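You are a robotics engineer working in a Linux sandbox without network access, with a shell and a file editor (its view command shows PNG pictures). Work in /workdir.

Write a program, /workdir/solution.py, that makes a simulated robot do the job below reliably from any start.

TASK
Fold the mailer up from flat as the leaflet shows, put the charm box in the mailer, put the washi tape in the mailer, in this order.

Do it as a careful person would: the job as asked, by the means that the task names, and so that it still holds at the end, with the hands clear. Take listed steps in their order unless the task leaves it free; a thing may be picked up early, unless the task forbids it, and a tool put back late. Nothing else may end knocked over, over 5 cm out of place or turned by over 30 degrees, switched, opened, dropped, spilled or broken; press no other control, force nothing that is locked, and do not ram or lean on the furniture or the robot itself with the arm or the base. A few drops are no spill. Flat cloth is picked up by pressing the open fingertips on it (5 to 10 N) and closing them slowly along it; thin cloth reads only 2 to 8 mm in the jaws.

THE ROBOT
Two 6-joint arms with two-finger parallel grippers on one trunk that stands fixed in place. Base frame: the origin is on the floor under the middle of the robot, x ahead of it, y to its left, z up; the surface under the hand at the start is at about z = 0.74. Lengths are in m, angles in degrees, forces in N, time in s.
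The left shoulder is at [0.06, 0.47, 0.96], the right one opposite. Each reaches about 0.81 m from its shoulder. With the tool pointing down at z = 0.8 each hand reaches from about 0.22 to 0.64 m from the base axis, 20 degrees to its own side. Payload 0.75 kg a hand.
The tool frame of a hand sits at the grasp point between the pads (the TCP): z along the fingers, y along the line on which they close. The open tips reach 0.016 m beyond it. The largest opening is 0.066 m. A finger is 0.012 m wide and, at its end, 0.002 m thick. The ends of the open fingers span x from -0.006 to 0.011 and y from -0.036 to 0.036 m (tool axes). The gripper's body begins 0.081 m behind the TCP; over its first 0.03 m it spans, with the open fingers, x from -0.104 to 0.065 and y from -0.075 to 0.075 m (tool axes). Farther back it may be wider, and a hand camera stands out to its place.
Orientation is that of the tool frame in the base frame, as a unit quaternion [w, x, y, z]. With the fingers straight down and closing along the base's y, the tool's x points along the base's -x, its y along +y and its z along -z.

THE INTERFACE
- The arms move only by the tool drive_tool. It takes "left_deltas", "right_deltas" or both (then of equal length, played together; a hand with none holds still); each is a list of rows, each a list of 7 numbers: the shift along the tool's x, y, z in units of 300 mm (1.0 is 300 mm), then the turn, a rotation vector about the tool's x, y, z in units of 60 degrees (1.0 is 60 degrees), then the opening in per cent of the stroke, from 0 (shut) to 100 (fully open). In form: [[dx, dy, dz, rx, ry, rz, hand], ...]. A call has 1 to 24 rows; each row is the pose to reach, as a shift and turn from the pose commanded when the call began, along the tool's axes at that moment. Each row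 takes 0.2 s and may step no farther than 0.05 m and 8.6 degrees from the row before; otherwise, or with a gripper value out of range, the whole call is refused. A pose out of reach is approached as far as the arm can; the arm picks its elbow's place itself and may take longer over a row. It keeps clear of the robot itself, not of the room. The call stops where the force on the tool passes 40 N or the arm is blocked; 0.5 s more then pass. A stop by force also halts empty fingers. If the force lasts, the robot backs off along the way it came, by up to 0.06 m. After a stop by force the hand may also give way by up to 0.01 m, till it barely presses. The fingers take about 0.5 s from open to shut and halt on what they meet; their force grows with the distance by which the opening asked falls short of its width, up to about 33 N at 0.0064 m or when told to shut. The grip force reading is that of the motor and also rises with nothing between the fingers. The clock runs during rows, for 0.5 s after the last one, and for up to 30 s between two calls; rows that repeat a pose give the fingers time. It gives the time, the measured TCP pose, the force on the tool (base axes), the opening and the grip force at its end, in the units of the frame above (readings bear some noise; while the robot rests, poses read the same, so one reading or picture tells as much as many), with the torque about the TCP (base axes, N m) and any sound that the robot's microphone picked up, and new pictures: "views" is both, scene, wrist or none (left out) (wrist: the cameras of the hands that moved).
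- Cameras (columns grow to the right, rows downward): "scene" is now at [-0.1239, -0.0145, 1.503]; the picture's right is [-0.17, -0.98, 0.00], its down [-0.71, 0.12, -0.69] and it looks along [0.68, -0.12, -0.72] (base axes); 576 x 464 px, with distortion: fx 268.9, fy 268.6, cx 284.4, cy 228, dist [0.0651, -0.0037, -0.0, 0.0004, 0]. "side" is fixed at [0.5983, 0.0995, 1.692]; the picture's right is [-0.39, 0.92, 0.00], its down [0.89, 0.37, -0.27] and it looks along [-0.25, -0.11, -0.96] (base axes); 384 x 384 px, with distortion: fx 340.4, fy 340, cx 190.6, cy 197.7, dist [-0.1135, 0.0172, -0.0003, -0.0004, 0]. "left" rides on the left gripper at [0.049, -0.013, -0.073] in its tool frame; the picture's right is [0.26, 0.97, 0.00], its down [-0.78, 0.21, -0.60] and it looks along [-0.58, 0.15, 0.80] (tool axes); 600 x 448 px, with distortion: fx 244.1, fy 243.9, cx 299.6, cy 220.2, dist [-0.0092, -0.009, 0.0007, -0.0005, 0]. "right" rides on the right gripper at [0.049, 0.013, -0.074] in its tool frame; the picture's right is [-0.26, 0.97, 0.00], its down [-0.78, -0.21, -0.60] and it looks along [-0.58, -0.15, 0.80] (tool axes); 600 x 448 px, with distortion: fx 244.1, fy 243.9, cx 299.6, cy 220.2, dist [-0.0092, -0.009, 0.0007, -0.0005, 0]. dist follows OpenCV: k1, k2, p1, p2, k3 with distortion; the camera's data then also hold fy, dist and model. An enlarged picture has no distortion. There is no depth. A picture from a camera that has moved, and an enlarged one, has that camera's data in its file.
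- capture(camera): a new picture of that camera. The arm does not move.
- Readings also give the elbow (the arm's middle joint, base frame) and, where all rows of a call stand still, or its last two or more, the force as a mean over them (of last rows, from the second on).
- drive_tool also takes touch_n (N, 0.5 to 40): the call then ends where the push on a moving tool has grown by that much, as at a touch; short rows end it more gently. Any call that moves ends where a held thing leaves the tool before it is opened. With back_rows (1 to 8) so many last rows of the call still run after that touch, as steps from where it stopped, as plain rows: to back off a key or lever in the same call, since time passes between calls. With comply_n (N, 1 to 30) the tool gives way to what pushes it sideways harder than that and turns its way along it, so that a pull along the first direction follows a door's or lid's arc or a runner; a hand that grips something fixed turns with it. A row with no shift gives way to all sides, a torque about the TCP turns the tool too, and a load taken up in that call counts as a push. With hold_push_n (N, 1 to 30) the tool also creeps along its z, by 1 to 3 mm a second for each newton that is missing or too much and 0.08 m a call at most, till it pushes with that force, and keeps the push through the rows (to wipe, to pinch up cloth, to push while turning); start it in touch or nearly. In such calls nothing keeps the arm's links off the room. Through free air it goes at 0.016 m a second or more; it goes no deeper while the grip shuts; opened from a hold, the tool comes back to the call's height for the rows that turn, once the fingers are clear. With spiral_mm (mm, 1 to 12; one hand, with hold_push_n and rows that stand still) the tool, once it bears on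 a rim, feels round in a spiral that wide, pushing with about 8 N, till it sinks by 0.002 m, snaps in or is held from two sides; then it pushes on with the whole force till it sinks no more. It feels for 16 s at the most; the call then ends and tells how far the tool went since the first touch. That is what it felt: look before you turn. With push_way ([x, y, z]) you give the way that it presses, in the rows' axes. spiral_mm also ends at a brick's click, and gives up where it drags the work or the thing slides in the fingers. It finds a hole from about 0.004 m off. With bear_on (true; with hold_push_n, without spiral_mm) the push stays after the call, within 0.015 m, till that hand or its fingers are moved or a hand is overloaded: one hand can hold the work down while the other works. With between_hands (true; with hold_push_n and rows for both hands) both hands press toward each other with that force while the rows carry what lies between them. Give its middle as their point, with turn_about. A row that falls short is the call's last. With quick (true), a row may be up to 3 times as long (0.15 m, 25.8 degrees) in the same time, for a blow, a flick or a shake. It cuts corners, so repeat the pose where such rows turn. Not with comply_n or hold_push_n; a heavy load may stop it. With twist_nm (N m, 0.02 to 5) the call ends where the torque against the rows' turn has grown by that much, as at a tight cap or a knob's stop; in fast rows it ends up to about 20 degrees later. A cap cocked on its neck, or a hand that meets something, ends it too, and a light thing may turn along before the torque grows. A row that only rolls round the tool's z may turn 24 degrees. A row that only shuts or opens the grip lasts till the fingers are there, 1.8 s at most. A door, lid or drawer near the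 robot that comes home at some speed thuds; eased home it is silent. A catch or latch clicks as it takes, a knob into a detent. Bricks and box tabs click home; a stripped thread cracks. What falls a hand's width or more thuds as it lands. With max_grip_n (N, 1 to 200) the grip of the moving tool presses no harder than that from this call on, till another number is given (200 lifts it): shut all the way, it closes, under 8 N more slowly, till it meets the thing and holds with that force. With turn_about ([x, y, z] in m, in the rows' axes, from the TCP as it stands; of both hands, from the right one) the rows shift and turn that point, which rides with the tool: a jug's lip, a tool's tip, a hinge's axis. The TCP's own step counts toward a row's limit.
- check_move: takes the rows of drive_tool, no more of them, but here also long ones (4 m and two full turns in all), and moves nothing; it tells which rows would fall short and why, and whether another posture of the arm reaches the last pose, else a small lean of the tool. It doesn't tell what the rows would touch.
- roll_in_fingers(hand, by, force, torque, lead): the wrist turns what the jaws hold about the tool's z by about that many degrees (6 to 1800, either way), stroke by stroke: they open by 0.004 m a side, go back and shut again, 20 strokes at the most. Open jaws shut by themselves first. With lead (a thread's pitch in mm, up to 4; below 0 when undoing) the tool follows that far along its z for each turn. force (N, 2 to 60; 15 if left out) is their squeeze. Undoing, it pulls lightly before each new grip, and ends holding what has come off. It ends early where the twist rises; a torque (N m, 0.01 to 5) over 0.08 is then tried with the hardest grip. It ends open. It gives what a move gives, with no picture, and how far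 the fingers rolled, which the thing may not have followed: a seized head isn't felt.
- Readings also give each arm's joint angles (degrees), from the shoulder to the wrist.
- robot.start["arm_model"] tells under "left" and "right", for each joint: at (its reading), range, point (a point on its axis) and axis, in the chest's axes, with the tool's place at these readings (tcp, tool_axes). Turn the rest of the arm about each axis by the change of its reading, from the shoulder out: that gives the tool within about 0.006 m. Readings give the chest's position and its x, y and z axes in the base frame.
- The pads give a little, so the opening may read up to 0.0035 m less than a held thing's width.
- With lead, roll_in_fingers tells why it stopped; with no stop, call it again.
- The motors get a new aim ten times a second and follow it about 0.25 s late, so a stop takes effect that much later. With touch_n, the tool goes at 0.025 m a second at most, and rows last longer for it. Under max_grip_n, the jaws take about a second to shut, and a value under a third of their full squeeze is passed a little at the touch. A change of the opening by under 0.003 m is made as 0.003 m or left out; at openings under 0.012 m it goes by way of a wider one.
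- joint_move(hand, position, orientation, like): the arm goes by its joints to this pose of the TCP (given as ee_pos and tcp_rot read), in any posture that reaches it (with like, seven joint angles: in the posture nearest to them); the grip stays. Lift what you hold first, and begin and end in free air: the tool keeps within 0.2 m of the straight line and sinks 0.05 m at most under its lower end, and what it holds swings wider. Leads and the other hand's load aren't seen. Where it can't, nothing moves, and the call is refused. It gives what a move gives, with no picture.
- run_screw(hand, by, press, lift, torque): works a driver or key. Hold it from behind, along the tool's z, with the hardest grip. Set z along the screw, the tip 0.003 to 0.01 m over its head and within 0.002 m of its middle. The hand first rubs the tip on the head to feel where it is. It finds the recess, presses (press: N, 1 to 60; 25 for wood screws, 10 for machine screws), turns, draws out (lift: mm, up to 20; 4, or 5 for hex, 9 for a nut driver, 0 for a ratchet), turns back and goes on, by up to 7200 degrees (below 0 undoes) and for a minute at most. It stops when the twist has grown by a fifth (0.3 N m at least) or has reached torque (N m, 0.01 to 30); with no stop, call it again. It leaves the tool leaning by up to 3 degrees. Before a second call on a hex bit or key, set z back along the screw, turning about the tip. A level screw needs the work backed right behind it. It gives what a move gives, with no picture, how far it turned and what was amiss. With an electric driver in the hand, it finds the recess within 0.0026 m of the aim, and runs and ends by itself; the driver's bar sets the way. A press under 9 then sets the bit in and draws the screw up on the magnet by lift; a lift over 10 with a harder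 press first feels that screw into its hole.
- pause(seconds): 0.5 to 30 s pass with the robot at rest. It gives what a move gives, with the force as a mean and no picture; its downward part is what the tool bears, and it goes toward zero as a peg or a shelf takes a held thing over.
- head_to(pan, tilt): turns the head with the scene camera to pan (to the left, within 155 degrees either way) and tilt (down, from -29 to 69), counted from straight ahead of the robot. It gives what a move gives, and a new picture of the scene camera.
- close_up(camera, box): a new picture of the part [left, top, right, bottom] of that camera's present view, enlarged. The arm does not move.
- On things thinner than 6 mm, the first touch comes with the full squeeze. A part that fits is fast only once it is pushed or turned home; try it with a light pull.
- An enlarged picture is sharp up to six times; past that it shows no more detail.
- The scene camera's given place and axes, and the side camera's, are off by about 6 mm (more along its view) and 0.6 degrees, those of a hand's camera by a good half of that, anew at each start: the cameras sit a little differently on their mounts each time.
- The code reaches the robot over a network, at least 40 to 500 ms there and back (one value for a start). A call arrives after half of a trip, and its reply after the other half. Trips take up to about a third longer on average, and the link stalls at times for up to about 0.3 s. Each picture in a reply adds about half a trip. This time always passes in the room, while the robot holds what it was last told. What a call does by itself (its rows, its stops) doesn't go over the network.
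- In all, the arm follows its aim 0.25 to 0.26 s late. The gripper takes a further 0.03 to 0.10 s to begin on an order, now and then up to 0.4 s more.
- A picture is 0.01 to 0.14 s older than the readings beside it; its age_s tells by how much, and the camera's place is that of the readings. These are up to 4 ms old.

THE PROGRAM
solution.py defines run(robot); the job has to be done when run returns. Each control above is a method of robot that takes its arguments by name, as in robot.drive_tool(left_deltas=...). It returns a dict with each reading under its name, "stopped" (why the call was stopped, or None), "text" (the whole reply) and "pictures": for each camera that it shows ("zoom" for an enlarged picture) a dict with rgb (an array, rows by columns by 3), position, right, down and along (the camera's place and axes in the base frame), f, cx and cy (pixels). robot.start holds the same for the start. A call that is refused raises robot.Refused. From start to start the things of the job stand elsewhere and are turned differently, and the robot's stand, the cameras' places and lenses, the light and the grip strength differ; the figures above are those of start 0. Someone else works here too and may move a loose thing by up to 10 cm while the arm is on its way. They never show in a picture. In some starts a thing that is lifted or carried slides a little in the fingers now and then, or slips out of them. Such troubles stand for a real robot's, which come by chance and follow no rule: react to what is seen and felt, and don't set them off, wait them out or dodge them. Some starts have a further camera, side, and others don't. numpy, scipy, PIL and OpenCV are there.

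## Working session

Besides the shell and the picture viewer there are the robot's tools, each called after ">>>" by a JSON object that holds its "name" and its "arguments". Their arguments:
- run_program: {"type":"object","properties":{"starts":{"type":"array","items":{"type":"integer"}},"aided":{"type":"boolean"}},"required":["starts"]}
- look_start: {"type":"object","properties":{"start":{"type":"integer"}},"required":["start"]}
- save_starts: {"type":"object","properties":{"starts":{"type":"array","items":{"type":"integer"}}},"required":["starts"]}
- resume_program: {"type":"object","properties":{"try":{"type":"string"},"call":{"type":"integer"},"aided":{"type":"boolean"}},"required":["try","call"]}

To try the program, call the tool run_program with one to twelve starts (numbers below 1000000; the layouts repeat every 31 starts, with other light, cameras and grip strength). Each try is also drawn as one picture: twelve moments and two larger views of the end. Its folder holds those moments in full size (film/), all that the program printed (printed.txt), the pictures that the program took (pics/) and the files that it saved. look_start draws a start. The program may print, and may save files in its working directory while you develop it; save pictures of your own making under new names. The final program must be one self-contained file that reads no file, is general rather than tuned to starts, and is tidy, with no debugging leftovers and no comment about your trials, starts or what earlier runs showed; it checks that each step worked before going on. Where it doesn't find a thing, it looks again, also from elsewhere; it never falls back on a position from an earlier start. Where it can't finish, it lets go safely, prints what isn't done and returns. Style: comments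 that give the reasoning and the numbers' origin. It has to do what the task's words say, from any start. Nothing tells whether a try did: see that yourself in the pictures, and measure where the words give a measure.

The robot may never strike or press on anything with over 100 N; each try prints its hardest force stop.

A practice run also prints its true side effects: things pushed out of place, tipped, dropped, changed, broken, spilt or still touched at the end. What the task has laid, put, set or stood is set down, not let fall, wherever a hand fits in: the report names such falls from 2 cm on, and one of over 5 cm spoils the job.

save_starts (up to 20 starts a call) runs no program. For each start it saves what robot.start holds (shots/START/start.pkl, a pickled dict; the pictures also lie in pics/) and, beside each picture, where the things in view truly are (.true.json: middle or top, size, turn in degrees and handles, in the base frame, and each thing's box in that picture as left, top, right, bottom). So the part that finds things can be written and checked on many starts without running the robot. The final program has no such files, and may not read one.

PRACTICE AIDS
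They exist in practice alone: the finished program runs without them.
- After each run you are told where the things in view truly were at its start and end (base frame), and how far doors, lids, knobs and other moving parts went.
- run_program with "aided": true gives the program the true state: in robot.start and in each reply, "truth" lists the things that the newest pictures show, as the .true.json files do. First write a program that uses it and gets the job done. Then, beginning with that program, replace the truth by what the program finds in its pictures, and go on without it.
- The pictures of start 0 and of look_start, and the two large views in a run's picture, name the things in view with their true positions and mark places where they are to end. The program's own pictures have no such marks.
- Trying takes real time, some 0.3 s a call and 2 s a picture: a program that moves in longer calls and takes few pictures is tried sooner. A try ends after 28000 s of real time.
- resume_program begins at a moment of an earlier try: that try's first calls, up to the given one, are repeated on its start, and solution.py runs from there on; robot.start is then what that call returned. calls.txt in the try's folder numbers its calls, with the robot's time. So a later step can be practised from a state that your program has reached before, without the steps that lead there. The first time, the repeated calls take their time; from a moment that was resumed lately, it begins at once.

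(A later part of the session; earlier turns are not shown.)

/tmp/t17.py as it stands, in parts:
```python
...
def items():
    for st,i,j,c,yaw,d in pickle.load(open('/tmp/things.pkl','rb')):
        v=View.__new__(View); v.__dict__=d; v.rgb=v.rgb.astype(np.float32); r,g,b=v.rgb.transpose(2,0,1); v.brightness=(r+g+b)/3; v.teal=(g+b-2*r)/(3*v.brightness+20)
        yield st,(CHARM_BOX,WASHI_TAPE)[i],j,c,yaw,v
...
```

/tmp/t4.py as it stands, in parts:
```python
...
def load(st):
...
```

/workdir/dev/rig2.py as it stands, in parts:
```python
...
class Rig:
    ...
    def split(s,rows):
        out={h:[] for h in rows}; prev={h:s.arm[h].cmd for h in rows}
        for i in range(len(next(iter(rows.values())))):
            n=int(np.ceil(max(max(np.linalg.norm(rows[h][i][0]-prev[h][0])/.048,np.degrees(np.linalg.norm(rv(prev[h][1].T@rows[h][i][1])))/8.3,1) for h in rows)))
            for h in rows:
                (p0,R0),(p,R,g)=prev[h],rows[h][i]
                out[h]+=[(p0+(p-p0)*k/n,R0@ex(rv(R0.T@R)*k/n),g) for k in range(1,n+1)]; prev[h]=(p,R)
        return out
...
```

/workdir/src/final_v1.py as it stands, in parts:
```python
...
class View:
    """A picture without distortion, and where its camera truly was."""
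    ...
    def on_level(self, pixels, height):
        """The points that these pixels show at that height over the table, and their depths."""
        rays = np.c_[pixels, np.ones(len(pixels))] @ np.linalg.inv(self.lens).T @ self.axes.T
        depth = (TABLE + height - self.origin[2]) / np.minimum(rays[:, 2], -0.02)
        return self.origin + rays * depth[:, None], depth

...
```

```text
truly, at the start (base frame, m): mailer middle [0.397, -0.009, 0.741], turned -119.0 degrees; charm box middle [0.522, 0.401, 0.753], turned -15.0 degrees; mailer inside top [0.401, -0.011, 0.743], turned -119.0 degrees; washi tape middle [0.49, -0.261, 0.75], turned -30.0 degrees; mailer right back ear middle [0.417, -0.174, 0.741], turned to 0.0 degrees (shut 90.0, open 0.0); mailer right outer wall middle [0.33, -0.132, 0.741], turned to 0.0 degrees (shut 90.0, open 0.0); mailer right wall top middle [0.313, -0.163, 0.741], turned to 0.0 degrees (shut 90.0, open 0.0); mailer right inner wall middle [0.297, -0.193, 0.741], turned to 0.0 degrees (shut 90.0, open 0.0); mailer left front ear middle [0.377, 0.156, 0.741], turned to 0.0 degrees (shut 90.0, open 0.0); mailer front wall middle [0.311, 0.038, 0.741], turned to 0.0 degrees (shut 90.0, open 0.0); mailer back wall middle [0.483, -0.056, 0.741], turned to 0.0 degrees (shut 90.0, open 0.0); sequin pot middle [0.48, -0.33, 0.759], turned -90.0 degrees; mailer right front ear middle [0.248, -0.081, 0.741], turned to 0.0 degrees (shut 90.0, open 0.0); mailer left outer wall middle [0.464, 0.114, 0.741], turned to 0.0 degrees (shut 90.0, open 0.0); mailer left wall top middle [0.481, 0.144, 0.741], turned to 0.0 degrees (shut 90.0, open 0.0); mailer left inner wall middle [0.497, 0.175, 0.741], turned to 0.0 degrees (shut 90.0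, open 0.0)
truly, at the end (base frame, m): mailer middle [0.454, 0.004, 0.741], turned -96.0 degrees; charm box middle [0.455, 0.03, 0.756], turned -6.0 degrees; mailer inside top [0.458, 0.004, 0.743], turned -96.0 degrees; washi tape middle [0.45, -0.033, 0.753], turned 54.0 degrees; mailer right wall top middle [0.444, -0.101, 0.805], turned to 80.6 degrees (shut 90.0, open 0.0); mailer left wall top middle [0.465, 0.109, 0.805], turned to 80.5 degrees (shut 90.0, open 0.0); sequin pot middle [0.48, -0.33, 0.759], turned -90.0 degrees; mailer right outer wall middle [0.444, -0.104, 0.773], turned to 89.6 degrees (shut 90.0, open 0.0); mailer right front ear middle [0.408, -0.097, 0.772], turned to 89.6 degrees (shut 90.0, open 0.0); mailer left front ear middle [0.428, 0.112, 0.772], turned to 89.6 degrees (shut 90.0, open 0.0); mailer right inner wall middle [0.445, -0.097, 0.775], turned to 98.6 degrees (shut 90.0, open 0.0); mailer left outer wall middle [0.465, 0.112, 0.773], turned to 89.6 degrees (shut 90.0, open 0.0); mailer right back ear middle [0.481, -0.104, 0.772], turned to 89.6 degrees (shut 90.0, open 0.0); mailer left inner wall middle [0.464, 0.105, 0.775], turned to 98.8 degrees (shut 90.0, open 0.0); mailer left back ear middle [0.502, 0.105, 0.772], turned to 89.6 degrees (shut 90.0, open 0.0); mailer front wall middle [0.388, 0.011, 0.773], turned to 90.1 degrees (shut 90.0, open 0.0)
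truly, parts that move: mailer right back ear turns from 90 (shut) to 0 (open) degrees: 0 at the start, -78.4 to 172 on the way, 89.6 at the end; mailer right outer wall turns from 90 (shut) to 0 (open) degrees: 0 at the start, -0.1 to 90.2 on the way, 89.6 at the end; mailer right wall top turns from 90 (shut) to 0 (open) degrees: 0 at the start, 0 to 99.1 on the way, 80.6 at the end; mailer right inner wall turns from 90 (shut) to 0 (open) degrees: 0 at the start, -0.1 to 108.9 on the way, 98.6 at the end; mailer left front ear turns from 90 (shut) to 0 (open) degrees: 0 at the start, -77.2 to 172 on the way, 89.6 at the end; mailer front wall turns from 90 (shut) to 0 (open) degrees: 0 at the start, -0.1 to 161.1 on the way, 90.1 at the end; mailer back wall turns from 90 (shut) to 0 (open) degrees: 0 at the start, 0 to 161.4 on the way, 89.2 at the end; mailer right front ear turns from 90 (shut) to 0 (open) degrees: 0 at the start, -77.2 to 172 on the way, 89.6 at the end
The mailer is folded, and the charm box and the washi tape are in it.

start 500294: the program ran to its end; ended at 728 s after 308 calls; force stops 0; side effects: none; picture: runs/078_start500294/film.png
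truly, at the start (base frame, m): mailer middle [0.435, 0.02, 0.741], turned -98.0 degrees; charm box middle [0.473, 0.343, 0.753], turned -111.0 degrees; mailer inside top [0.439, 0.019, 0.743], turned -98.0 degrees; washi tape middle [0.467, -0.343, 0.75], turned 113.0 degrees; mailer right front ear middle [0.321, -0.1, 0.741], turned to 0.0 degrees (shut 90.0, open 0.0); mailer left front ear middle [0.358, 0.167, 0.741], turned to 0.0 degrees (shut 90.0, open 0.0); mailer front wall middle [0.338, 0.034, 0.741], turned to 0.0 degrees (shut 90.0, open 0.0); mailer right outer wall middle [0.416, -0.119, 0.741], turned to 0.0 degrees (shut 90.0, open 0.0); mailer right wall top middle [0.411, -0.153, 0.741], turned to 0.0 degrees (shut 90.0, open 0.0); mailer right inner wall middle [0.406, -0.187, 0.741], turned to 0.0 degrees (shut 90.0, open 0.0); mailer left outer wall middle [0.454, 0.159, 0.741], turned to 0.0 degrees (shut 90.0, open 0.0); mailer left wall top middle [0.459, 0.193, 0.741], turned to 0.0 degrees (shut 90.0, open 0.0); mailer left inner wall middle [0.464, 0.227, 0.741], turned to 0.0 degrees (shut 90.0, open 0.0); mailer right back ear middle [0.512, -0.127, 0.741], turned to 0.0 degrees (shut 90.0, open 0.0); mailer left back ear middle [0.549, 0.14, 0.741], turned to 0.0 degrees (shut 90.0, open 0.0); mailer back wall middle [0.532, 0.007, 0.741], turned to 0.0 degrees (shut 90.0, open 0.0)
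truly, at the end (base frame, m): mailer middle [0.46, 0.003, 0.741], turned -98.0 degrees; charm box middle [0.464, 0.032, 0.756], turned -99.0 degrees; mailer inside top [0.464, 0.002, 0.743], turned -98.0 degrees; washi tape middle [0.459, -0.035, 0.753], turned 148.0 degrees; mailer right wall top middle [0.446, -0.101, 0.805], turned to 80.6 degrees (shut 90.0, open 0.0); mailer left wall top middle [0.474, 0.107, 0.805], turned to 80.5 degrees (shut 90.0, open 0.0); mailer left front ear middle [0.438, 0.112, 0.772], turned to 89.6 degrees (shut 90.0, open 0.0); mailer right outer wall middle [0.446, -0.105, 0.773], turned to 89.6 degrees (shut 90.0, open 0.0); mailer right front ear middle [0.41, -0.097, 0.772], turned to 89.6 degrees (shut 90.0, open 0.0); mailer right inner wall middle [0.447, -0.098, 0.775], turned to 98.6 degrees (shut 90.0, open 0.0); mailer left outer wall middle [0.474, 0.11, 0.773], turned to 89.6 degrees (shut 90.0, open 0.0); mailer left inner wall middle [0.473, 0.103, 0.775], turned to 98.8 degrees (shut 90.0, open 0.0); mailer right back ear middle [0.483, -0.106, 0.772], turned to 89.6 degrees (shut 90.0, open 0.0); mailer left back ear middle [0.51, 0.102, 0.772], turned to 89.6 degrees (shut 90.0, open 0.0); sequin pot middle [0.58, -0.33, 0.759], turned -90.0 degrees; mailer front wall middle [0.394, 0.012, 0.773], turned to 90.5 degrees (shut 90.0, open 0.0)
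truly, parts that move: mailer right front ear turns from 90 (shut) to 0 (open) degrees: 0 at the start, -77.3 to 172 on the way, 89.6 at the end; mailer left front ear turns from 90 (shut) to 0 (open) degrees: 0 at the start, -77.3 to 172 on the way, 89.6 at the end; mailer front wall turns from 90 (shut) to 0 (open) degrees: 0 at the start, 0 to 161 on the way, 90.5 at the end; mailer right outer wall turns from 90 (shut) to 0 (open) degrees: 0 at the start, -0.1 to 90.4 on the way, 89.6 at the end; mailer right wall top turns from 90 (shut) to 0 (open) degrees: 0 at the start, 0 to 99.4 on the way, 80.6 at the end; mailer right inner wall turns from 90 (shut) to 0 (open) degrees: 0 at the start, 0 to 109.9 on the way, 98.6 at the end; mailer left outer wall turns from 90 (shut) to 0 (open) degrees: 0 at the start, -2.8 to 90.4 on the way, 89.6 at the end; mailer left wall top turns from 90 (shut) to 0 (open) degrees: 0 at the start, 0 to 99.1 on the way, 80.5 at the end
The mailer is folded, and the charm box and the washi tape are in it.
```

```bash
cd /workdir; ls runs/078_start500001/pics | grep png | tr '\n' ' '; python3 - <<'E'
import glob
from PIL import Image, ImageDraw
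fs=sorted(glob.glob('/workdir/runs/078_start500001/pics/*.png'))
fs=[f for f in fs if int(f.split('/')[-1][:3])>0][:28]
W=Image.new('RGB',(6*300,5*225))
for i,f in enumerate(fs):
    im=Image.open(f).convert('RGB'); im.thumbnail((300,225))
    ImageDraw.Draw(im).text((4,4),f.split('/')[-1],fill=(255,0,0))
    W.paste(im,(300*(i%6),225*(i//6)))
W.save('/workdir/cal_500001.png')
E
cat runs/078_start500001/pics/004_*.json | head -60
```

```text
000_left.png 000_right.png 000_scene.png 000_side.png 001_scene.png 003_zoom.png 004_zoom.png 005_left.png 005_right.png 007_left.png 007_right.png 008_left.png 008_right.png 010_left.png 010_right.png 011_left.png 011_right.png 013_left.png 013_right.png 014_left.png 014_right.png 016_left.png 016_right.png 017_left.png 017_right.png 018_left.png 018_right.png 020_left.png 020_right.png 021_left.png 021_right.png 025_zoom.png 026_zoom.png 027_left.png 027_right.png 028_left.png 028_right.png 030_left.png 030_right.png 031_left.png 031_right.png 033_left.png 033_right.png 034_left.png 034_right.png 036_left.png 036_right.png 037_left.png 037_right.png 039_left.png 039_right.png 040_left.png 040_right.png 041_left.png 041_right.png 043_left.png 043_right.png 046_zoom.png 047_zoom.png 048_left.png 048_right.png 049_left.png 049_right.png 051_left.png 051_right.png 052_left.png 052_right.png 054_left.png 054_right.png 055_left.png 055_right.png 057_left.png 057_right.png 058_left.png 058_right.png 060_left.png 060_right.png 061_left.png 061_right.png 062_left.png 062_right.png 064_left.png 064_right.png {"position": [-0.1317, 0.0, 1.4907], "right": [0.0004, -1.0, 0.0], "down": [-0.8197, -0.0004, -0.5728], "along": [0.5728, 0.0002, -0.8197], "f": 795.8, "cx": 273.3, "cy": 263.1, "age_s": 0.021}
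```

View /workdir/cal_500001.png

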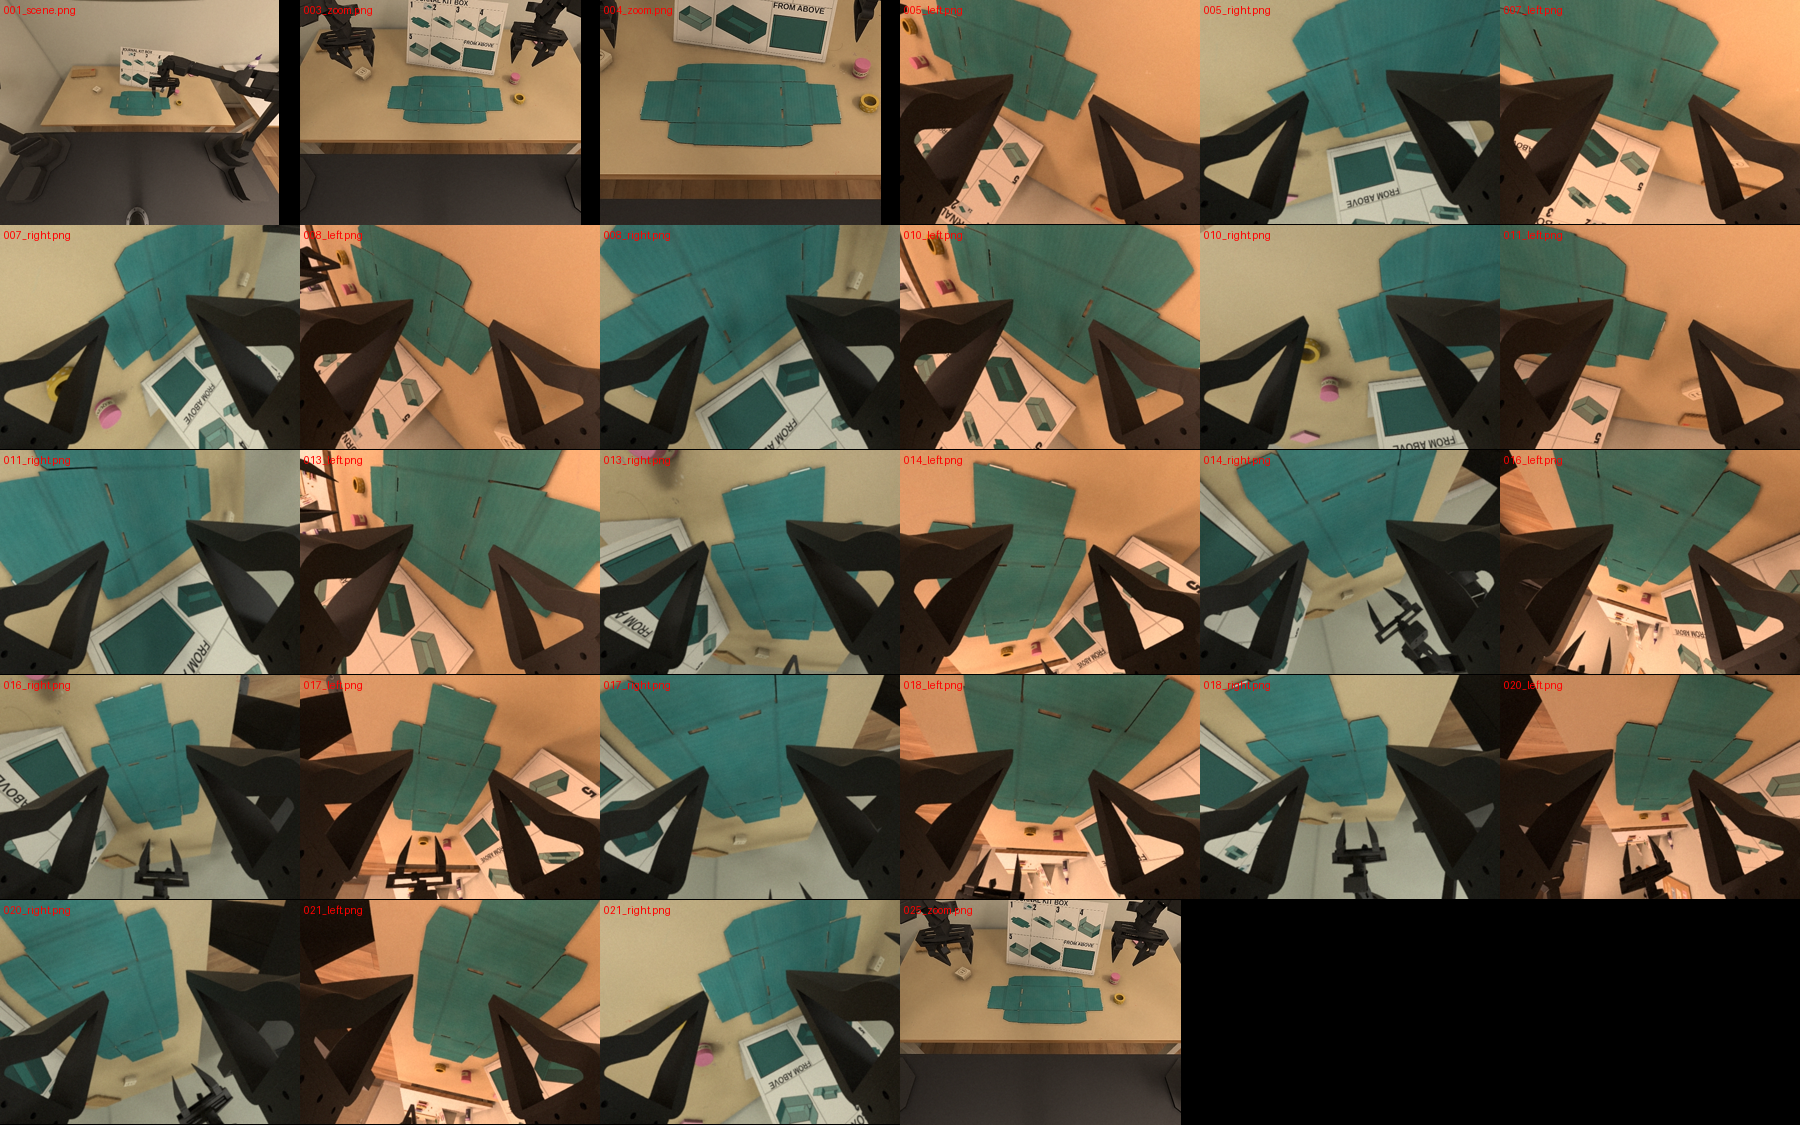

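```bash
cd /workdir/src; ls; cat dev.sh; ls ../runs/075_start2803
```

```text
a_core.py
b_see.py
c_job0.py
c_model.py
d_things.py
dev.sh
dry.py
e_eyes.py
exp.sh
f_fold.py
final_candidate.py
final_v1.py
g_pack.py
h_job.py
ll.sh
mk.sh
off.py
pics.py
raw.py
retries.sh
ri.py
sel.sh
steps.sh
truth.py
x_ends.py
x_lift.py
x_one.py
x_roll.py
x_tilt.py
x_wall.py
z_cal.py
z_dev.py
#!/bin/bash
# usage: dev.sh [RUN CALL] ; extra python in $EXTRA
cd /workdir/src; cat a_core.py b_see.py c_model.py d_things.py e_eyes.py f_fold.py g_pack.py h_job.py truth.py z_dev.py > /workdir/solution.py
if [ -n "$1" ]; then python3 - >> /workdir/solution.py <<P
import pickle,base64,glob
S=pickle.load(open(glob.glob('/workdir/runs/$1*')[0]+'/dev.pkl','rb'))['states']
print('RESUME=%r'%base64.b64encode(pickle.dumps(S[$2])))
P
fi
echo "$EXTRA" >> /workdir/solution.py
python3 -m py_compile /workdir/solution.py
calls.txt
dev.pkl
film
film.png
log.txt
pics
printed.txt
solution.py
```

```bash
cd /workdir; mkdir -p ana; cat > ana/cast.py <<'E'
import glob, re, numpy as np, cv2, sys
from PIL import Image
def stats(files):
    px=np.vstack([cv2.GaussianBlur(np.array(Image.open(f).convert('RGB'),np.float32),(0,0),1.5)[::4,::4].reshape(-1,3) for f in files])
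    b=px.mean(1); px=px[b>0.45*np.percentile(b,85)]
    L=np.log(px+1); u=(L[:,1]+L[:,2])/2-L[:,0]
    t,_=cv2.threshold(np.clip((u+1)*100,0,255).astype(np.uint8),0,255,cv2.THRESH_OTSU); t=t/100-1
    card=px[u>t]; rest=px[u<=t]
    yb=np.log(rest[:,2]+1)-np.log(rest[:,0]+1)
    table=rest[yb<np.percentile(yb,60)]
    return np.median(card,0),np.median(table,0)
def teal(c): return (c[1]+c[2]-2*c[0])/(c.sum()+20)
if __name__=='__main__':
    seen={}
    for d in sorted(glob.glob('/workdir/runs/*_start*')):
        s=int(d.split('start')[-1])
        if len(glob.glob(d+'/pics/0[01]*_left.png'))>=8 and int(d.split('/')[-1][:3])>=40: seen[s]=d
    R=[]
    for s,d in seen.items():
        for cam in ('left','right'):
            c,t=stats(sorted(glob.glob(d+f'/pics/0[01]*_{cam}.png'))[1:7])
            R.append((teal(c),teal(t),*np.log(c[1:]/c[0]),*np.log(t[1:]/t[0]),*np.log(c/t),s,cam=='left',*t))
    R=np.array(R); R=R[np.argsort(R[:,0])]
    np.set_printoptions(precision=2,suppress=True,linewidth=200)
    print(len(R)); print('tealcard tealtable | card G/R B/R | table G/R B/R | card/table RGB | start left | table')
    for r in list(R[:8])+list(R[-5:]): print(' '.join(f'{v:.2f}' for v in r[:9]),r[9:].astype(int))
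    print('mean',R.mean(0)[:9]); print('std',R.std(0)[:9])
E
python3 ana/cast.py
```

```text
106
tealcard tealtable | card G/R B/R | table G/R B/R | card/table RGB | start left | table
0.16 -0.40 0.38 0.16 -0.39 -0.83 -1.13 -0.37 -0.14 [500001      1    215    146     93]
0.30 -0.24 0.60 0.47 -0.18 -0.55 -1.02 -0.24 0.01 [2803    0  208  173  119]
0.30 -0.24 0.60 0.49 -0.20 -0.56 -1.11 -0.31 -0.07 [ 16   0 185 152 106]
0.32 -0.22 0.63 0.52 -0.16 -0.51 -1.11 -0.32 -0.08 [2803    1  211  179  126]
0.33 -0.20 0.61 0.55 -0.17 -0.45 -0.99 -0.21 0.02 [621   1 207 175 131]
0.33 -0.21 0.64 0.56 -0.16 -0.49 -1.14 -0.34 -0.09 [ 28   0 176 149 107]
0.33 -0.20 0.63 0.56 -0.15 -0.47 -1.08 -0.29 -0.05 [ 13   0 192 164 119]
0.33 -0.21 0.62 0.58 -0.19 -0.47 -1.10 -0.29 -0.05 [ 17   1 182 151 114]
0.41 -0.09 0.75 0.79 -0.05 -0.23 -1.19 -0.39 -0.18 [500104      1    196    188    157]
0.41 -0.10 0.77 0.79 -0.05 -0.26 -1.10 -0.28 -0.05 [500037      1    175    166    135]
0.42 -0.08 0.77 0.81 -0.04 -0.22 -1.14 -0.33 -0.11 [933   1 187 180 150]
0.42 -0.08 0.79 0.83 -0.03 -0.23 -1.10 -0.28 -0.05 [  9   0 167 161 133]
0.45 -0.04 0.83 0.89 0.02 -0.15 -1.18 -0.37 -0.14 [500104      0    178    180    153]
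mean [ 0.37 -0.15  0.69  0.67 -0.11 -0.37 -1.11 -0.31 -0.08]
std [0.03 0.04 0.05 0.09 0.04 0.08 0.05 0.05 0.05]
```

>>> {"name": "save_starts", "arguments": {"starts": [500001,600000,600001,600002,600003,600004,600005,600006,600007,600008,600009,600010,600011,600012,600013,600014,600015,600016,600017,600018]}}

```text
shots/500001: start.pkl, pics/000_scene.true.json, pics/000_right.true.json, pics/000_left.true.json, pics/000_side.true.json
shots/600000: start.pkl, pics/000_scene.true.json, pics/000_right.true.json, pics/000_left.true.json, pics/000_side.true.json
shots/600001: start.pkl, pics/000_scene.true.json, pics/000_right.true.json, pics/000_left.true.json, pics/000_side.true.json
shots/600002: start.pkl, pics/000_scene.true.json, pics/000_right.true.json, pics/000_left.true.json, pics/000_side.true.json
shots/600003: start.pkl, pics/000_scene.true.json, pics/000_right.true.json, pics/000_left.true.json, pics/000_side.true.json
shots/600004: start.pkl, pics/000_scene.true.json, pics/000_right.true.json, pics/000_left.true.json, pics/000_side.true.json
shots/600005: start.pkl, pics/000_scene.true.json, pics/000_right.true.json, pics/000_left.true.json, pics/000_side.true.json
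shots/600006: start.pkl, pics/000_scene.true.json, pics/000_right.true.json, pics/000_left.true.json, pics/000_side.true.json
shots/600007: start.pkl, pics/000_scene.true.json, pics/000_right.true.json, pics/000_left.true.json, pics/000_side.true.json
shots/600008: start.pkl, pics/000_scene.true.json, pics/000_right.true.json, pics/000_left.true.json, pics/000_side.true.json
shots/600009: start.pkl, pics/000_scene.true.json, pics/000_right.true.json, pics/000_left.true.json, pics/000_side.true.json
shots/600010: start.pkl, pics/000_scene.true.json, pics/000_right.true.json, pics/000_left.true.json, pics/000_side.true.json
shots/600011: start.pkl, pics/000_scene.true.json, pics/000_right.true.json, pics/000_left.true.json, pics/000_side.true.json
shots/600012: start.pkl, pics/000_scene.true.json, pics/000_right.true.json, pics/000_left.true.json, pics/000_side.true.json
shots/600013: start.pkl, pics/000_scene.true.json, pics/000_right.true.json, pics/000_left.true.json, pics/000_side.true.json
shots/600014: start.pkl, pics/000_scene.true.json, pics/000_right.true.json, pics/000_left.true.json, pics/000_side.true.json
shots/600015: start.pkl, pics/000_scene.true.json, pics/000_right.true.json, pics/000_left.true.json, pics/000_side.true.json
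shots/600016: start.pkl, pics/000_scene.true.json, pics/000_right.true.json, pics/000_left.true.json, pics/000_side.true.json
shots/600017: start.pkl, pics/000_scene.true.json, pics/000_right.true.json, pics/000_left.true.json, pics/000_side.true.json
shots/600018: start.pkl, pics/000_scene.true.json, pics/000_right.true.json, pics/000_left.true.json, pics/000_side.true.json
```

```bash
cd /workdir; ls shots | wc -l; ls shots | tr '\n' ' '
```

```text
40
0 1 10 11 12 13 14 15 16 17 18 19 2 3 4 5 500001 6 600000 600001 600002 600003 600004 600005 600006 600007 600008 600009 600010 600011 600012 600013 600014 600015 600016 600017 600018 7 8 9 
```

>>> {"name": "save_starts", "arguments": {"starts": [600019,600020,600021,600022,600023,600024,600025,600026,600027,600028,600029,600030,600031,600032,600033,600034,600035,600036,600037,600038]}}

```text
shots/600019: start.pkl, pics/000_scene.true.json, pics/000_right.true.json, pics/000_left.true.json, pics/000_side.true.json
shots/600020: start.pkl, pics/000_scene.true.json, pics/000_right.true.json, pics/000_left.true.json, pics/000_side.true.json
shots/600021: start.pkl, pics/000_scene.true.json, pics/000_right.true.json, pics/000_left.true.json, pics/000_side.true.json
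shots/600022: start.pkl, pics/000_scene.true.json, pics/000_right.true.json, pics/000_left.true.json, pics/000_side.true.json
shots/600023: start.pkl, pics/000_scene.true.json, pics/000_right.true.json, pics/000_left.true.json, pics/000_side.true.json
shots/600024: start.pkl, pics/000_scene.true.json, pics/000_right.true.json, pics/000_left.true.json, pics/000_side.true.json
shots/600025: start.pkl, pics/000_scene.true.json, pics/000_right.true.json, pics/000_left.true.json, pics/000_side.true.json
shots/600026: start.pkl, pics/000_scene.true.json, pics/000_right.true.json, pics/000_left.true.json, pics/000_side.true.json
shots/600027: start.pkl, pics/000_scene.true.json, pics/000_right.true.json, pics/000_left.true.json, pics/000_side.true.json
shots/600028: start.pkl, pics/000_scene.true.json, pics/000_right.true.json, pics/000_left.true.json, pics/000_side.true.json
shots/600029: start.pkl, pics/000_scene.true.json, pics/000_right.true.json, pics/000_left.true.json, pics/000_side.true.json
shots/600030: start.pkl, pics/000_scene.true.json, pics/000_right.true.json, pics/000_left.true.json, pics/000_side.true.json
shots/600031: start.pkl, pics/000_scene.true.json, pics/000_right.true.json, pics/000_left.true.json, pics/000_side.true.json
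shots/600032: start.pkl, pics/000_scene.true.json, pics/000_right.true.json, pics/000_left.true.json, pics/000_side.true.json
shots/600033: start.pkl, pics/000_scene.true.json, pics/000_right.true.json, pics/000_left.true.json, pics/000_side.true.json
shots/600034: start.pkl, pics/000_scene.true.json, pics/000_right.true.json, pics/000_left.true.json, pics/000_side.true.json
shots/600035: start.pkl, pics/000_scene.true.json, pics/000_right.true.json, pics/000_left.true.json, pics/000_side.true.json
shots/600036: start.pkl, pics/000_scene.true.json, pics/000_right.true.json, pics/000_left.true.json, pics/000_side.true.json
shots/600037: start.pkl, pics/000_scene.true.json, pics/000_right.true.json, pics/000_left.true.json, pics/000_side.true.json
shots/600038: start.pkl, pics/000_scene.true.json, pics/000_right.true.json, pics/000_left.true.json, pics/000_side.true.json
```

>>> {"name": "save_starts", "arguments": {"starts": [600039,600040,600041,600042,600043,600044,600045,600046,600047,600048,600049,600050,600051,600052,600053,600054,600055,600056,600057,600058]}}

```text
shots/600039: start.pkl, pics/000_scene.true.json, pics/000_right.true.json, pics/000_left.true.json, pics/000_side.true.json
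shots/600040: start.pkl, pics/000_scene.true.json, pics/000_right.true.json, pics/000_left.true.json, pics/000_side.true.json
shots/600041: start.pkl, pics/000_scene.true.json, pics/000_right.true.json, pics/000_left.true.json, pics/000_side.true.json
shots/600042: start.pkl, pics/000_scene.true.json, pics/000_right.true.json, pics/000_left.true.json, pics/000_side.true.json
shots/600043: start.pkl, pics/000_scene.true.json, pics/000_right.true.json, pics/000_left.true.json, pics/000_side.true.json
shots/600044: start.pkl, pics/000_scene.true.json, pics/000_right.true.json, pics/000_left.true.json, pics/000_side.true.json
shots/600045: start.pkl, pics/000_scene.true.json, pics/000_right.true.json, pics/000_left.true.json, pics/000_side.true.json
shots/600046: start.pkl, pics/000_scene.true.json, pics/000_right.true.json, pics/000_left.true.json, pics/000_side.true.json
shots/600047: start.pkl, pics/000_scene.true.json, pics/000_right.true.json, pics/000_left.true.json, pics/000_side.true.json
shots/600048: start.pkl, pics/000_scene.true.json, pics/000_right.true.json, pics/000_left.true.json, pics/000_side.true.json
shots/600049: start.pkl, pics/000_scene.true.json, pics/000_right.true.json, pics/000_left.true.json, pics/000_side.true.json
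shots/600050: start.pkl, pics/000_scene.true.json, pics/000_right.true.json, pics/000_left.true.json, pics/000_side.true.json
shots/600051: start.pkl, pics/000_scene.true.json, pics/000_right.true.json, pics/000_left.true.json, pics/000_side.true.json
shots/600052: start.pkl, pics/000_scene.true.json, pics/000_right.true.json, pics/000_left.true.json, pics/000_side.true.json
shots/600053: start.pkl, pics/000_scene.true.json, pics/000_right.true.json, pics/000_left.true.json, pics/000_side.true.json
shots/600054: start.pkl, pics/000_scene.true.json, pics/000_right.true.json, pics/000_left.true.json, pics/000_side.true.json
shots/600055: start.pkl, pics/000_scene.true.json, pics/000_right.true.json, pics/000_left.true.json, pics/000_side.true.json
shots/600056: start.pkl, pics/000_scene.true.json, pics/000_right.true.json, pics/000_left.true.json, pics/000_side.true.json
shots/600057: start.pkl, pics/000_scene.true.json, pics/000_right.true.json, pics/000_left.true.json, pics/000_side.true.json
shots/600058: start.pkl, pics/000_scene.true.json, pics/000_right.true.json, pics/000_left.true.json, pics/000_side.true.json
```

>>> {"name": "save_starts", "arguments": {"starts": [600059,600060,600061,600062,600063,600064,600065,600066,600067,600068,600069,600070,600071,600072,600073,600074,600075,600076,600077,600078]}}

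```text
shots/600059: start.pkl, pics/000_scene.true.json, pics/000_right.true.json, pics/000_left.true.json, pics/000_side.true.json
shots/600060: start.pkl, pics/000_scene.true.json, pics/000_right.true.json, pics/000_left.true.json, pics/000_side.true.json
shots/600061: start.pkl, pics/000_scene.true.json, pics/000_right.true.json, pics/000_left.true.json, pics/000_side.true.json
shots/600062: start.pkl, pics/000_scene.true.json, pics/000_right.true.json, pics/000_left.true.json, pics/000_side.true.json
shots/600063: start.pkl, pics/000_scene.true.json, pics/000_right.true.json, pics/000_left.true.json, pics/000_side.true.json
shots/600064: start.pkl, pics/000_scene.true.json, pics/000_right.true.json, pics/000_left.true.json, pics/000_side.true.json
shots/600065: start.pkl, pics/000_scene.true.json, pics/000_right.true.json, pics/000_left.true.json, pics/000_side.true.json
shots/600066: start.pkl, pics/000_scene.true.json, pics/000_right.true.json, pics/000_left.true.json, pics/000_side.true.json
shots/600067: start.pkl, pics/000_scene.true.json, pics/000_right.true.json, pics/000_left.true.json, pics/000_side.true.json
shots/600068: start.pkl, pics/000_scene.true.json, pics/000_right.true.json, pics/000_left.true.json, pics/000_side.true.json
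shots/600069: start.pkl, pics/000_scene.true.json, pics/000_right.true.json, pics/000_left.true.json, pics/000_side.true.json
shots/600070: start.pkl, pics/000_scene.true.json, pics/000_right.true.json, pics/000_left.true.json, pics/000_side.true.json
shots/600071: start.pkl, pics/000_scene.true.json, pics/000_right.true.json, pics/000_left.true.json, pics/000_side.true.json
shots/600072: start.pkl, pics/000_scene.true.json, pics/000_right.true.json, pics/000_left.true.json, pics/000_side.true.json
shots/600073: start.pkl, pics/000_scene.true.json, pics/000_right.true.json, pics/000_left.true.json, pics/000_side.true.json
shots/600074: start.pkl, pics/000_scene.true.json, pics/000_right.true.json, pics/000_left.true.json, pics/000_side.true.json
shots/600075: start.pkl, pics/000_scene.true.json, pics/000_right.true.json, pics/000_left.true.json, pics/000_side.true.json
shots/600076: start.pkl, pics/000_scene.true.json, pics/000_right.true.json, pics/000_left.true.json, pics/000_side.true.json
shots/600077: start.pkl, pics/000_scene.true.json, pics/000_right.true.json, pics/000_left.true.json, pics/000_side.true.json
shots/600078: start.pkl, pics/000_scene.true.json, pics/000_right.true.json, pics/000_left.true.json, pics/000_side.true.json
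```

>>> {"name": "save_starts", "arguments": {"starts": [600079,600080,600081,600082,600083,600084,600085,600086,600087,600088,600089,600090,600091,600092,600093,600094,600095,600096,600097,600098]}}

```text
shots/600079: start.pkl, pics/000_scene.true.json, pics/000_right.true.json, pics/000_left.true.json, pics/000_side.true.json
shots/600080: start.pkl, pics/000_scene.true.json, pics/000_right.true.json, pics/000_left.true.json, pics/000_side.true.json
shots/600081: start.pkl, pics/000_scene.true.json, pics/000_right.true.json, pics/000_left.true.json, pics/000_side.true.json
shots/600082: start.pkl, pics/000_scene.true.json, pics/000_right.true.json, pics/000_left.true.json, pics/000_side.true.json
shots/600083: start.pkl, pics/000_scene.true.json, pics/000_right.true.json, pics/000_left.true.json, pics/000_side.true.json
shots/600084: start.pkl, pics/000_scene.true.json, pics/000_right.true.json, pics/000_left.true.json, pics/000_side.true.json
shots/600085: start.pkl, pics/000_scene.true.json, pics/000_right.true.json, pics/000_left.true.json, pics/000_side.true.json
shots/600086: start.pkl, pics/000_scene.true.json, pics/000_right.true.json, pics/000_left.true.json, pics/000_side.true.json
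shots/600087: start.pkl, pics/000_scene.true.json, pics/000_right.true.json, pics/000_left.true.json, pics/000_side.true.json
shots/600088: start.pkl, pics/000_scene.true.json, pics/000_right.true.json, pics/000_left.true.json, pics/000_side.true.json
shots/600089: start.pkl, pics/000_scene.true.json, pics/000_right.true.json, pics/000_left.true.json, pics/000_side.true.json
shots/600090: start.pkl, pics/000_scene.true.json, pics/000_right.true.json, pics/000_left.true.json, pics/000_side.true.json
shots/600091: start.pkl, pics/000_scene.true.json, pics/000_right.true.json, pics/000_left.true.json, pics/000_side.true.json
shots/600092: start.pkl, pics/000_scene.true.json, pics/000_right.true.json, pics/000_left.true.json, pics/000_side.true.json
shots/600093: start.pkl, pics/000_scene.true.json, pics/000_right.true.json, pics/000_left.true.json, pics/000_side.true.json
shots/600094: start.pkl, pics/000_scene.true.json, pics/000_right.true.json, pics/000_left.true.json, pics/000_side.true.json
shots/600095: start.pkl, pics/000_scene.true.json, pics/000_right.true.json, pics/000_left.true.json, pics/000_side.true.json
shots/600096: start.pkl, pics/000_scene.true.json, pics/000_right.true.json, pics/000_left.true.json, pics/000_side.true.json
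shots/600097: start.pkl, pics/000_scene.true.json, pics/000_right.true.json, pics/000_left.true.json, pics/000_side.true.json
shots/600098: start.pkl, pics/000_scene.true.json, pics/000_right.true.json, pics/000_left.true.json, pics/000_side.true.json
```

```bash
cd /workdir; cat > ana/sheet.py <<'E'
import glob, sys, numpy as np, cv2
from PIL import Image, ImageDraw
ds=sorted(glob.glob('/workdir/shots/*'),key=lambda d:int(d.split('/')[-1]))
ds=[d for d in ds if int(d.split('/')[-1])>100]
w,h=104,78
W=Image.new('RGB',(6*(3*w+6),17*h))
for i,d in enumerate(ds[:102]):
    for k,cam in enumerate(('scene','left','right')):
        im=Image.open(f'{d}/pics/000_{cam}.png').convert('RGB').resize((w,h),Image.LANCZOS)
        if k==0: ImageDraw.Draw(im).text((2,66),d.split('/')[-1][-3:],fill=(255,255,0))
        W.paste(im,((i%6)*(3*w+6)+k*w,(i//6)*h))
W.save('/workdir/ana/sheet.png')
E
python3 ana/sheet.py
```

```text
(no output)
```

View /workdir/ana/sheet.png

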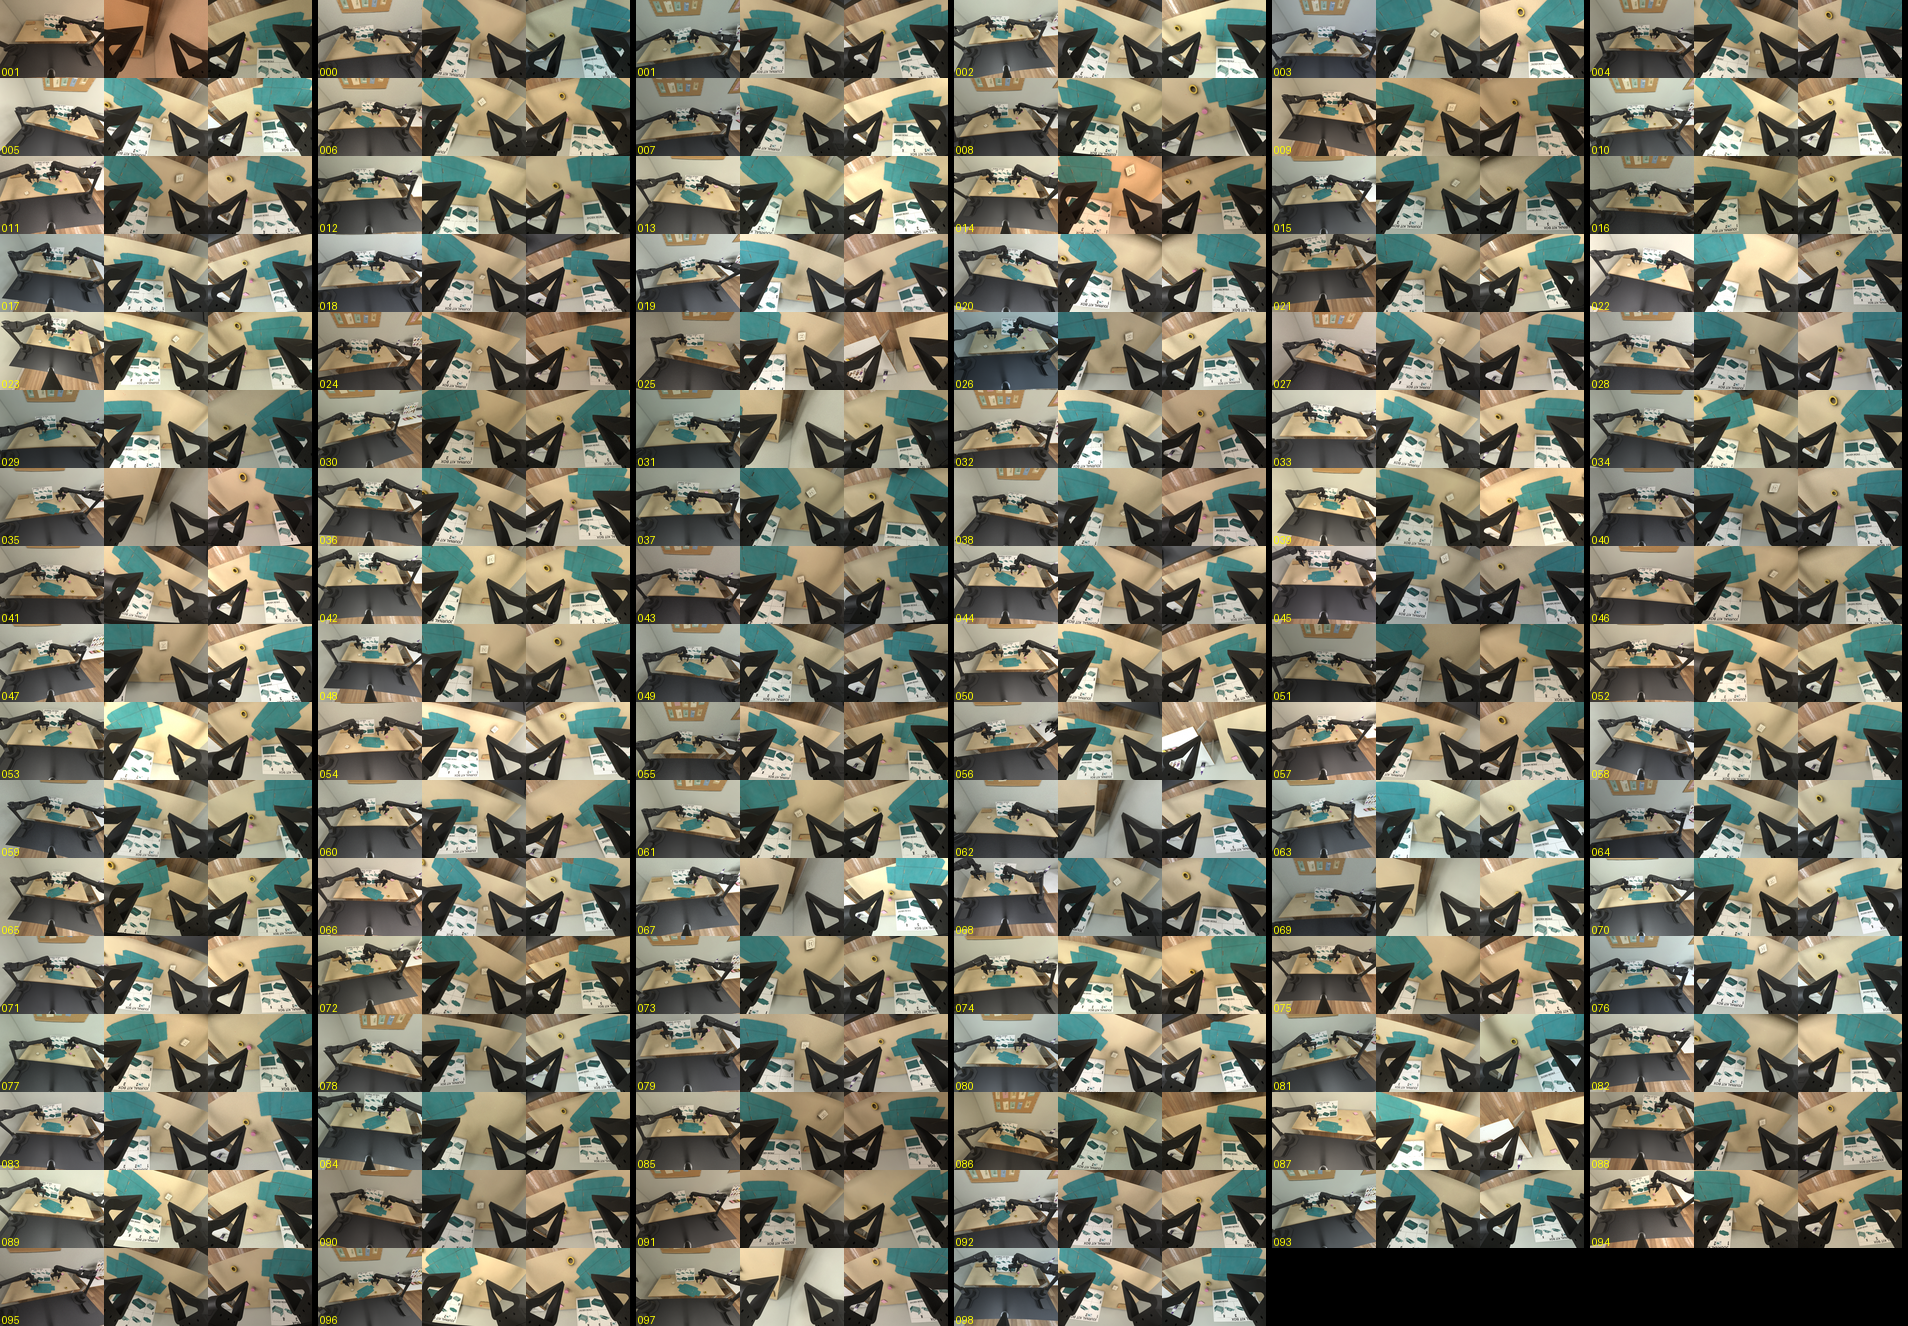

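```bash
cd /workdir; cat > ana/tails.py <<'E'
import glob, pickle, sys, numpy as np, cv2
sys.path.insert(0,'/workdir/src')
import final_v1 as S
R=[]
for d in sorted(glob.glob('/workdir/shots/*'),key=lambda d:int(d.split('/')[-1])):
    st=pickle.load(open(d+'/start.pkl','rb'))
    for k,cam in enumerate(('scene','left','right')):
        v=S.View(st['pictures'][cam],np.zeros(6))
        r,c=np.nonzero(v.brightness>0.45*np.percentile(v.brightness,85))
        p=v.on_level(np.c_[c,r],0)[0]
        ok=(np.abs(p[:,0]-0.46)<0.16)&(np.abs(p[:,1])<0.5)
        if ok.sum()<2000: continue
        px=v.rgb[r[ok],c[ok]]; L=np.log(px+1); u=(L[:,1]+L[:,2])/2-L[:,0]
        top=np.percentile(u,98)
        card=px[u>top-0.35]; table=px[u<top-0.7]
        if len(table)<300 or len(card)<300: continue
        cc,tt=np.median(card,0),np.median(table,0)
        raw=st['pictures'][cam]['rgb'].astype(np.float32); hp=(raw-cv2.medianBlur(raw,3)).mean(2)[r[ok],c[ok]]
        R.append((int(d.split('/')[-1]),k,*cc,*tt,*np.log(cc[1:]/cc[0]),1.48*np.mean(np.abs(hp))/tt.mean()*100))
R=np.array(R); print(len(R))
def show(title,key,n=6):
    print(title)
    for r in R[np.argsort(key)][:n]: print('  ',int(r[0]),'SLR'[int(r[1])],'card',r[2:5].astype(int),'table',r[5:8].astype(int),np.round(r[8:],2))
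show('warm',R[:,8]+R[:,9],4); show('cold',-R[:,8]-R[:,9],4); show('green',R[:,9]/2-R[:,8],3); show('magenta',R[:,8]-R[:,9]/2,3)
show('bright',-R[:,7],9); show('bright scene',-R[:,7]*(R[:,1]==0),4); show('dark',R[:,5:8].sum(1),4); show('noisy',-R[:,10],4)
for k in range(3): print('median',k,np.round(np.median(R[R[:,1]==k,2:],0),2))
E
python3 ana/tails.py; grep -n "View(" /workdir/src/*.py | grep -v final
```

```text
349
warm
   600014 L card [ 77 127 109] table [226 168 115] [0.49 0.34 0.6 ]
   500001 S card [ 57 101  89] table [179 144 100] [0.57 0.44 1.56]
   600009 S card [ 64 117 104] table [191 158 111] [0.59 0.48 1.02]
   600009 L card [ 64 118 105] table [192 161 114] [0.61 0.5  1.39]
cold
   600026 S card [ 47 111 122] table [152 156 135] [0.86 0.95 1.13]
   600000 R card [ 51 119 123] table [157 159 131] [0.84 0.88 1.11]
   18 S card [ 58 128 139] table [172 165 142] [0.79 0.86 1.59]
   9 R card [ 58 129 134] table [192 186 156] [0.8  0.84 0.39]
green
   600000 R card [ 51 119 123] table [157 159 131] [0.84 0.88 1.11]
   600016 L card [ 55 111 100] table [173 155 111] [0.69 0.59 1.24]
   600086 L card [ 56 118 112] table [178 165 126] [0.75 0.69 1.39]
magenta
   600045 S card [ 68 129 132] table [212 181 147] [0.64 0.66 0.55]
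   600054 L card [ 91 168 167] table [249 220 175] [0.62 0.61 0.49]
   600027 S card [ 60 113 111] table [196 164 129] [0.63 0.62 1.28]
bright
   600067 R card [ 87 179 180] table [252 235 192] [0.72 0.72 0.55]
   600053 L card [ 99 190 180] table [254 251 191] [0.65 0.6  0.43]
   600022 L card [ 84 166 166] table [253 230 184] [0.68 0.68 0.67]
   5 R card [ 72 149 154] table [234 216 179] [0.72 0.75 0.92]
   600063 R card [ 66 145 153] table [217 210 179] [0.79 0.84 0.77]
   600063 L card [ 71 158 163] table [219 213 178] [0.79 0.82 0.97]
   600022 S card [ 83 158 157] table [253 222 177] [0.65 0.64 0.66]
   600054 L card [ 91 168 167] table [249 220 175] [0.62 0.61 0.49]
   600070 R card [ 73 151 154] table [222 209 174] [0.72 0.74 0.49]
bright scene
   600022 S card [ 83 158 157] table [253 222 177] [0.65 0.64 0.66]
   600089 S card [ 76 153 146] table [236 216 165] [0.7  0.66 0.74]
   600033 S card [ 73 144 141] table [229 203 160] [0.68 0.66 1.01]
   5 S card [ 67 140 145] table [204 190 158] [0.73 0.77 0.85]
dark
   600085 R card [45 87 82] table [146 123  91] [0.65 0.6  0.58]
   600051 S card [43 88 85] table [145 129  97] [0.71 0.68 1.2 ]
   600085 L card [ 53 102  97] table [154 131  96] [0.65 0.6  0.98]
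   2 S card [45 93 91] table [147 133 102] [0.73 0.71 1.12]
noisy
   600055 S card [ 50 103  99] table [160 144 109] [0.71 0.68 2.15]
   600059 S card [ 53 112 114] table [173 161 131] [0.74 0.76 1.86]
   600040 S card [ 53 108 110] table [165 150 121] [0.71 0.73 1.77]
   4 S card [ 63 125 123] table [190 168 130] [0.69 0.67 1.72]
median 0 [ 60.13 120.78 118.07 184.09 165.57 129.95   0.69   0.66   1.1 ]
median 1 [ 65.64 131.09 127.44 197.65 175.25 136.46   0.69   0.66   0.72]
median 2 [ 61.45 122.64 121.78 196.79 175.36 137.58   0.7    0.67   0.72]
/workdir/src/c_job0.py:22:        self.scene = View(self.rig.note(robot.head_to(pan=0, tilt=55))["pictures"]["scene"], self.scene_error)
/workdir/src/c_job0.py:29:        return View(reply["pictures"]["zoom"], self.scene_error)
/workdir/src/c_job0.py:51:                views[hand].append(View(reply["pictures"][arm.name], arm.mount, arm))
/workdir/src/e_eyes.py:26:        self.scene = View(rig.note(rig.robot.head_to(pan=0, tilt=55))["pictures"]["scene"], self.scene_error)
/workdir/src/e_eyes.py:34:        return View(reply["pictures"]["zoom"], self.scene_error)
/workdir/src/e_eyes.py:39:        return [View(pictures[arm.name], arm.mount, arm) for arm in map(self.rig.arms.get, paths)]
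/workdir/src/off.py:19:        return View(p,m['error'],arm)
```

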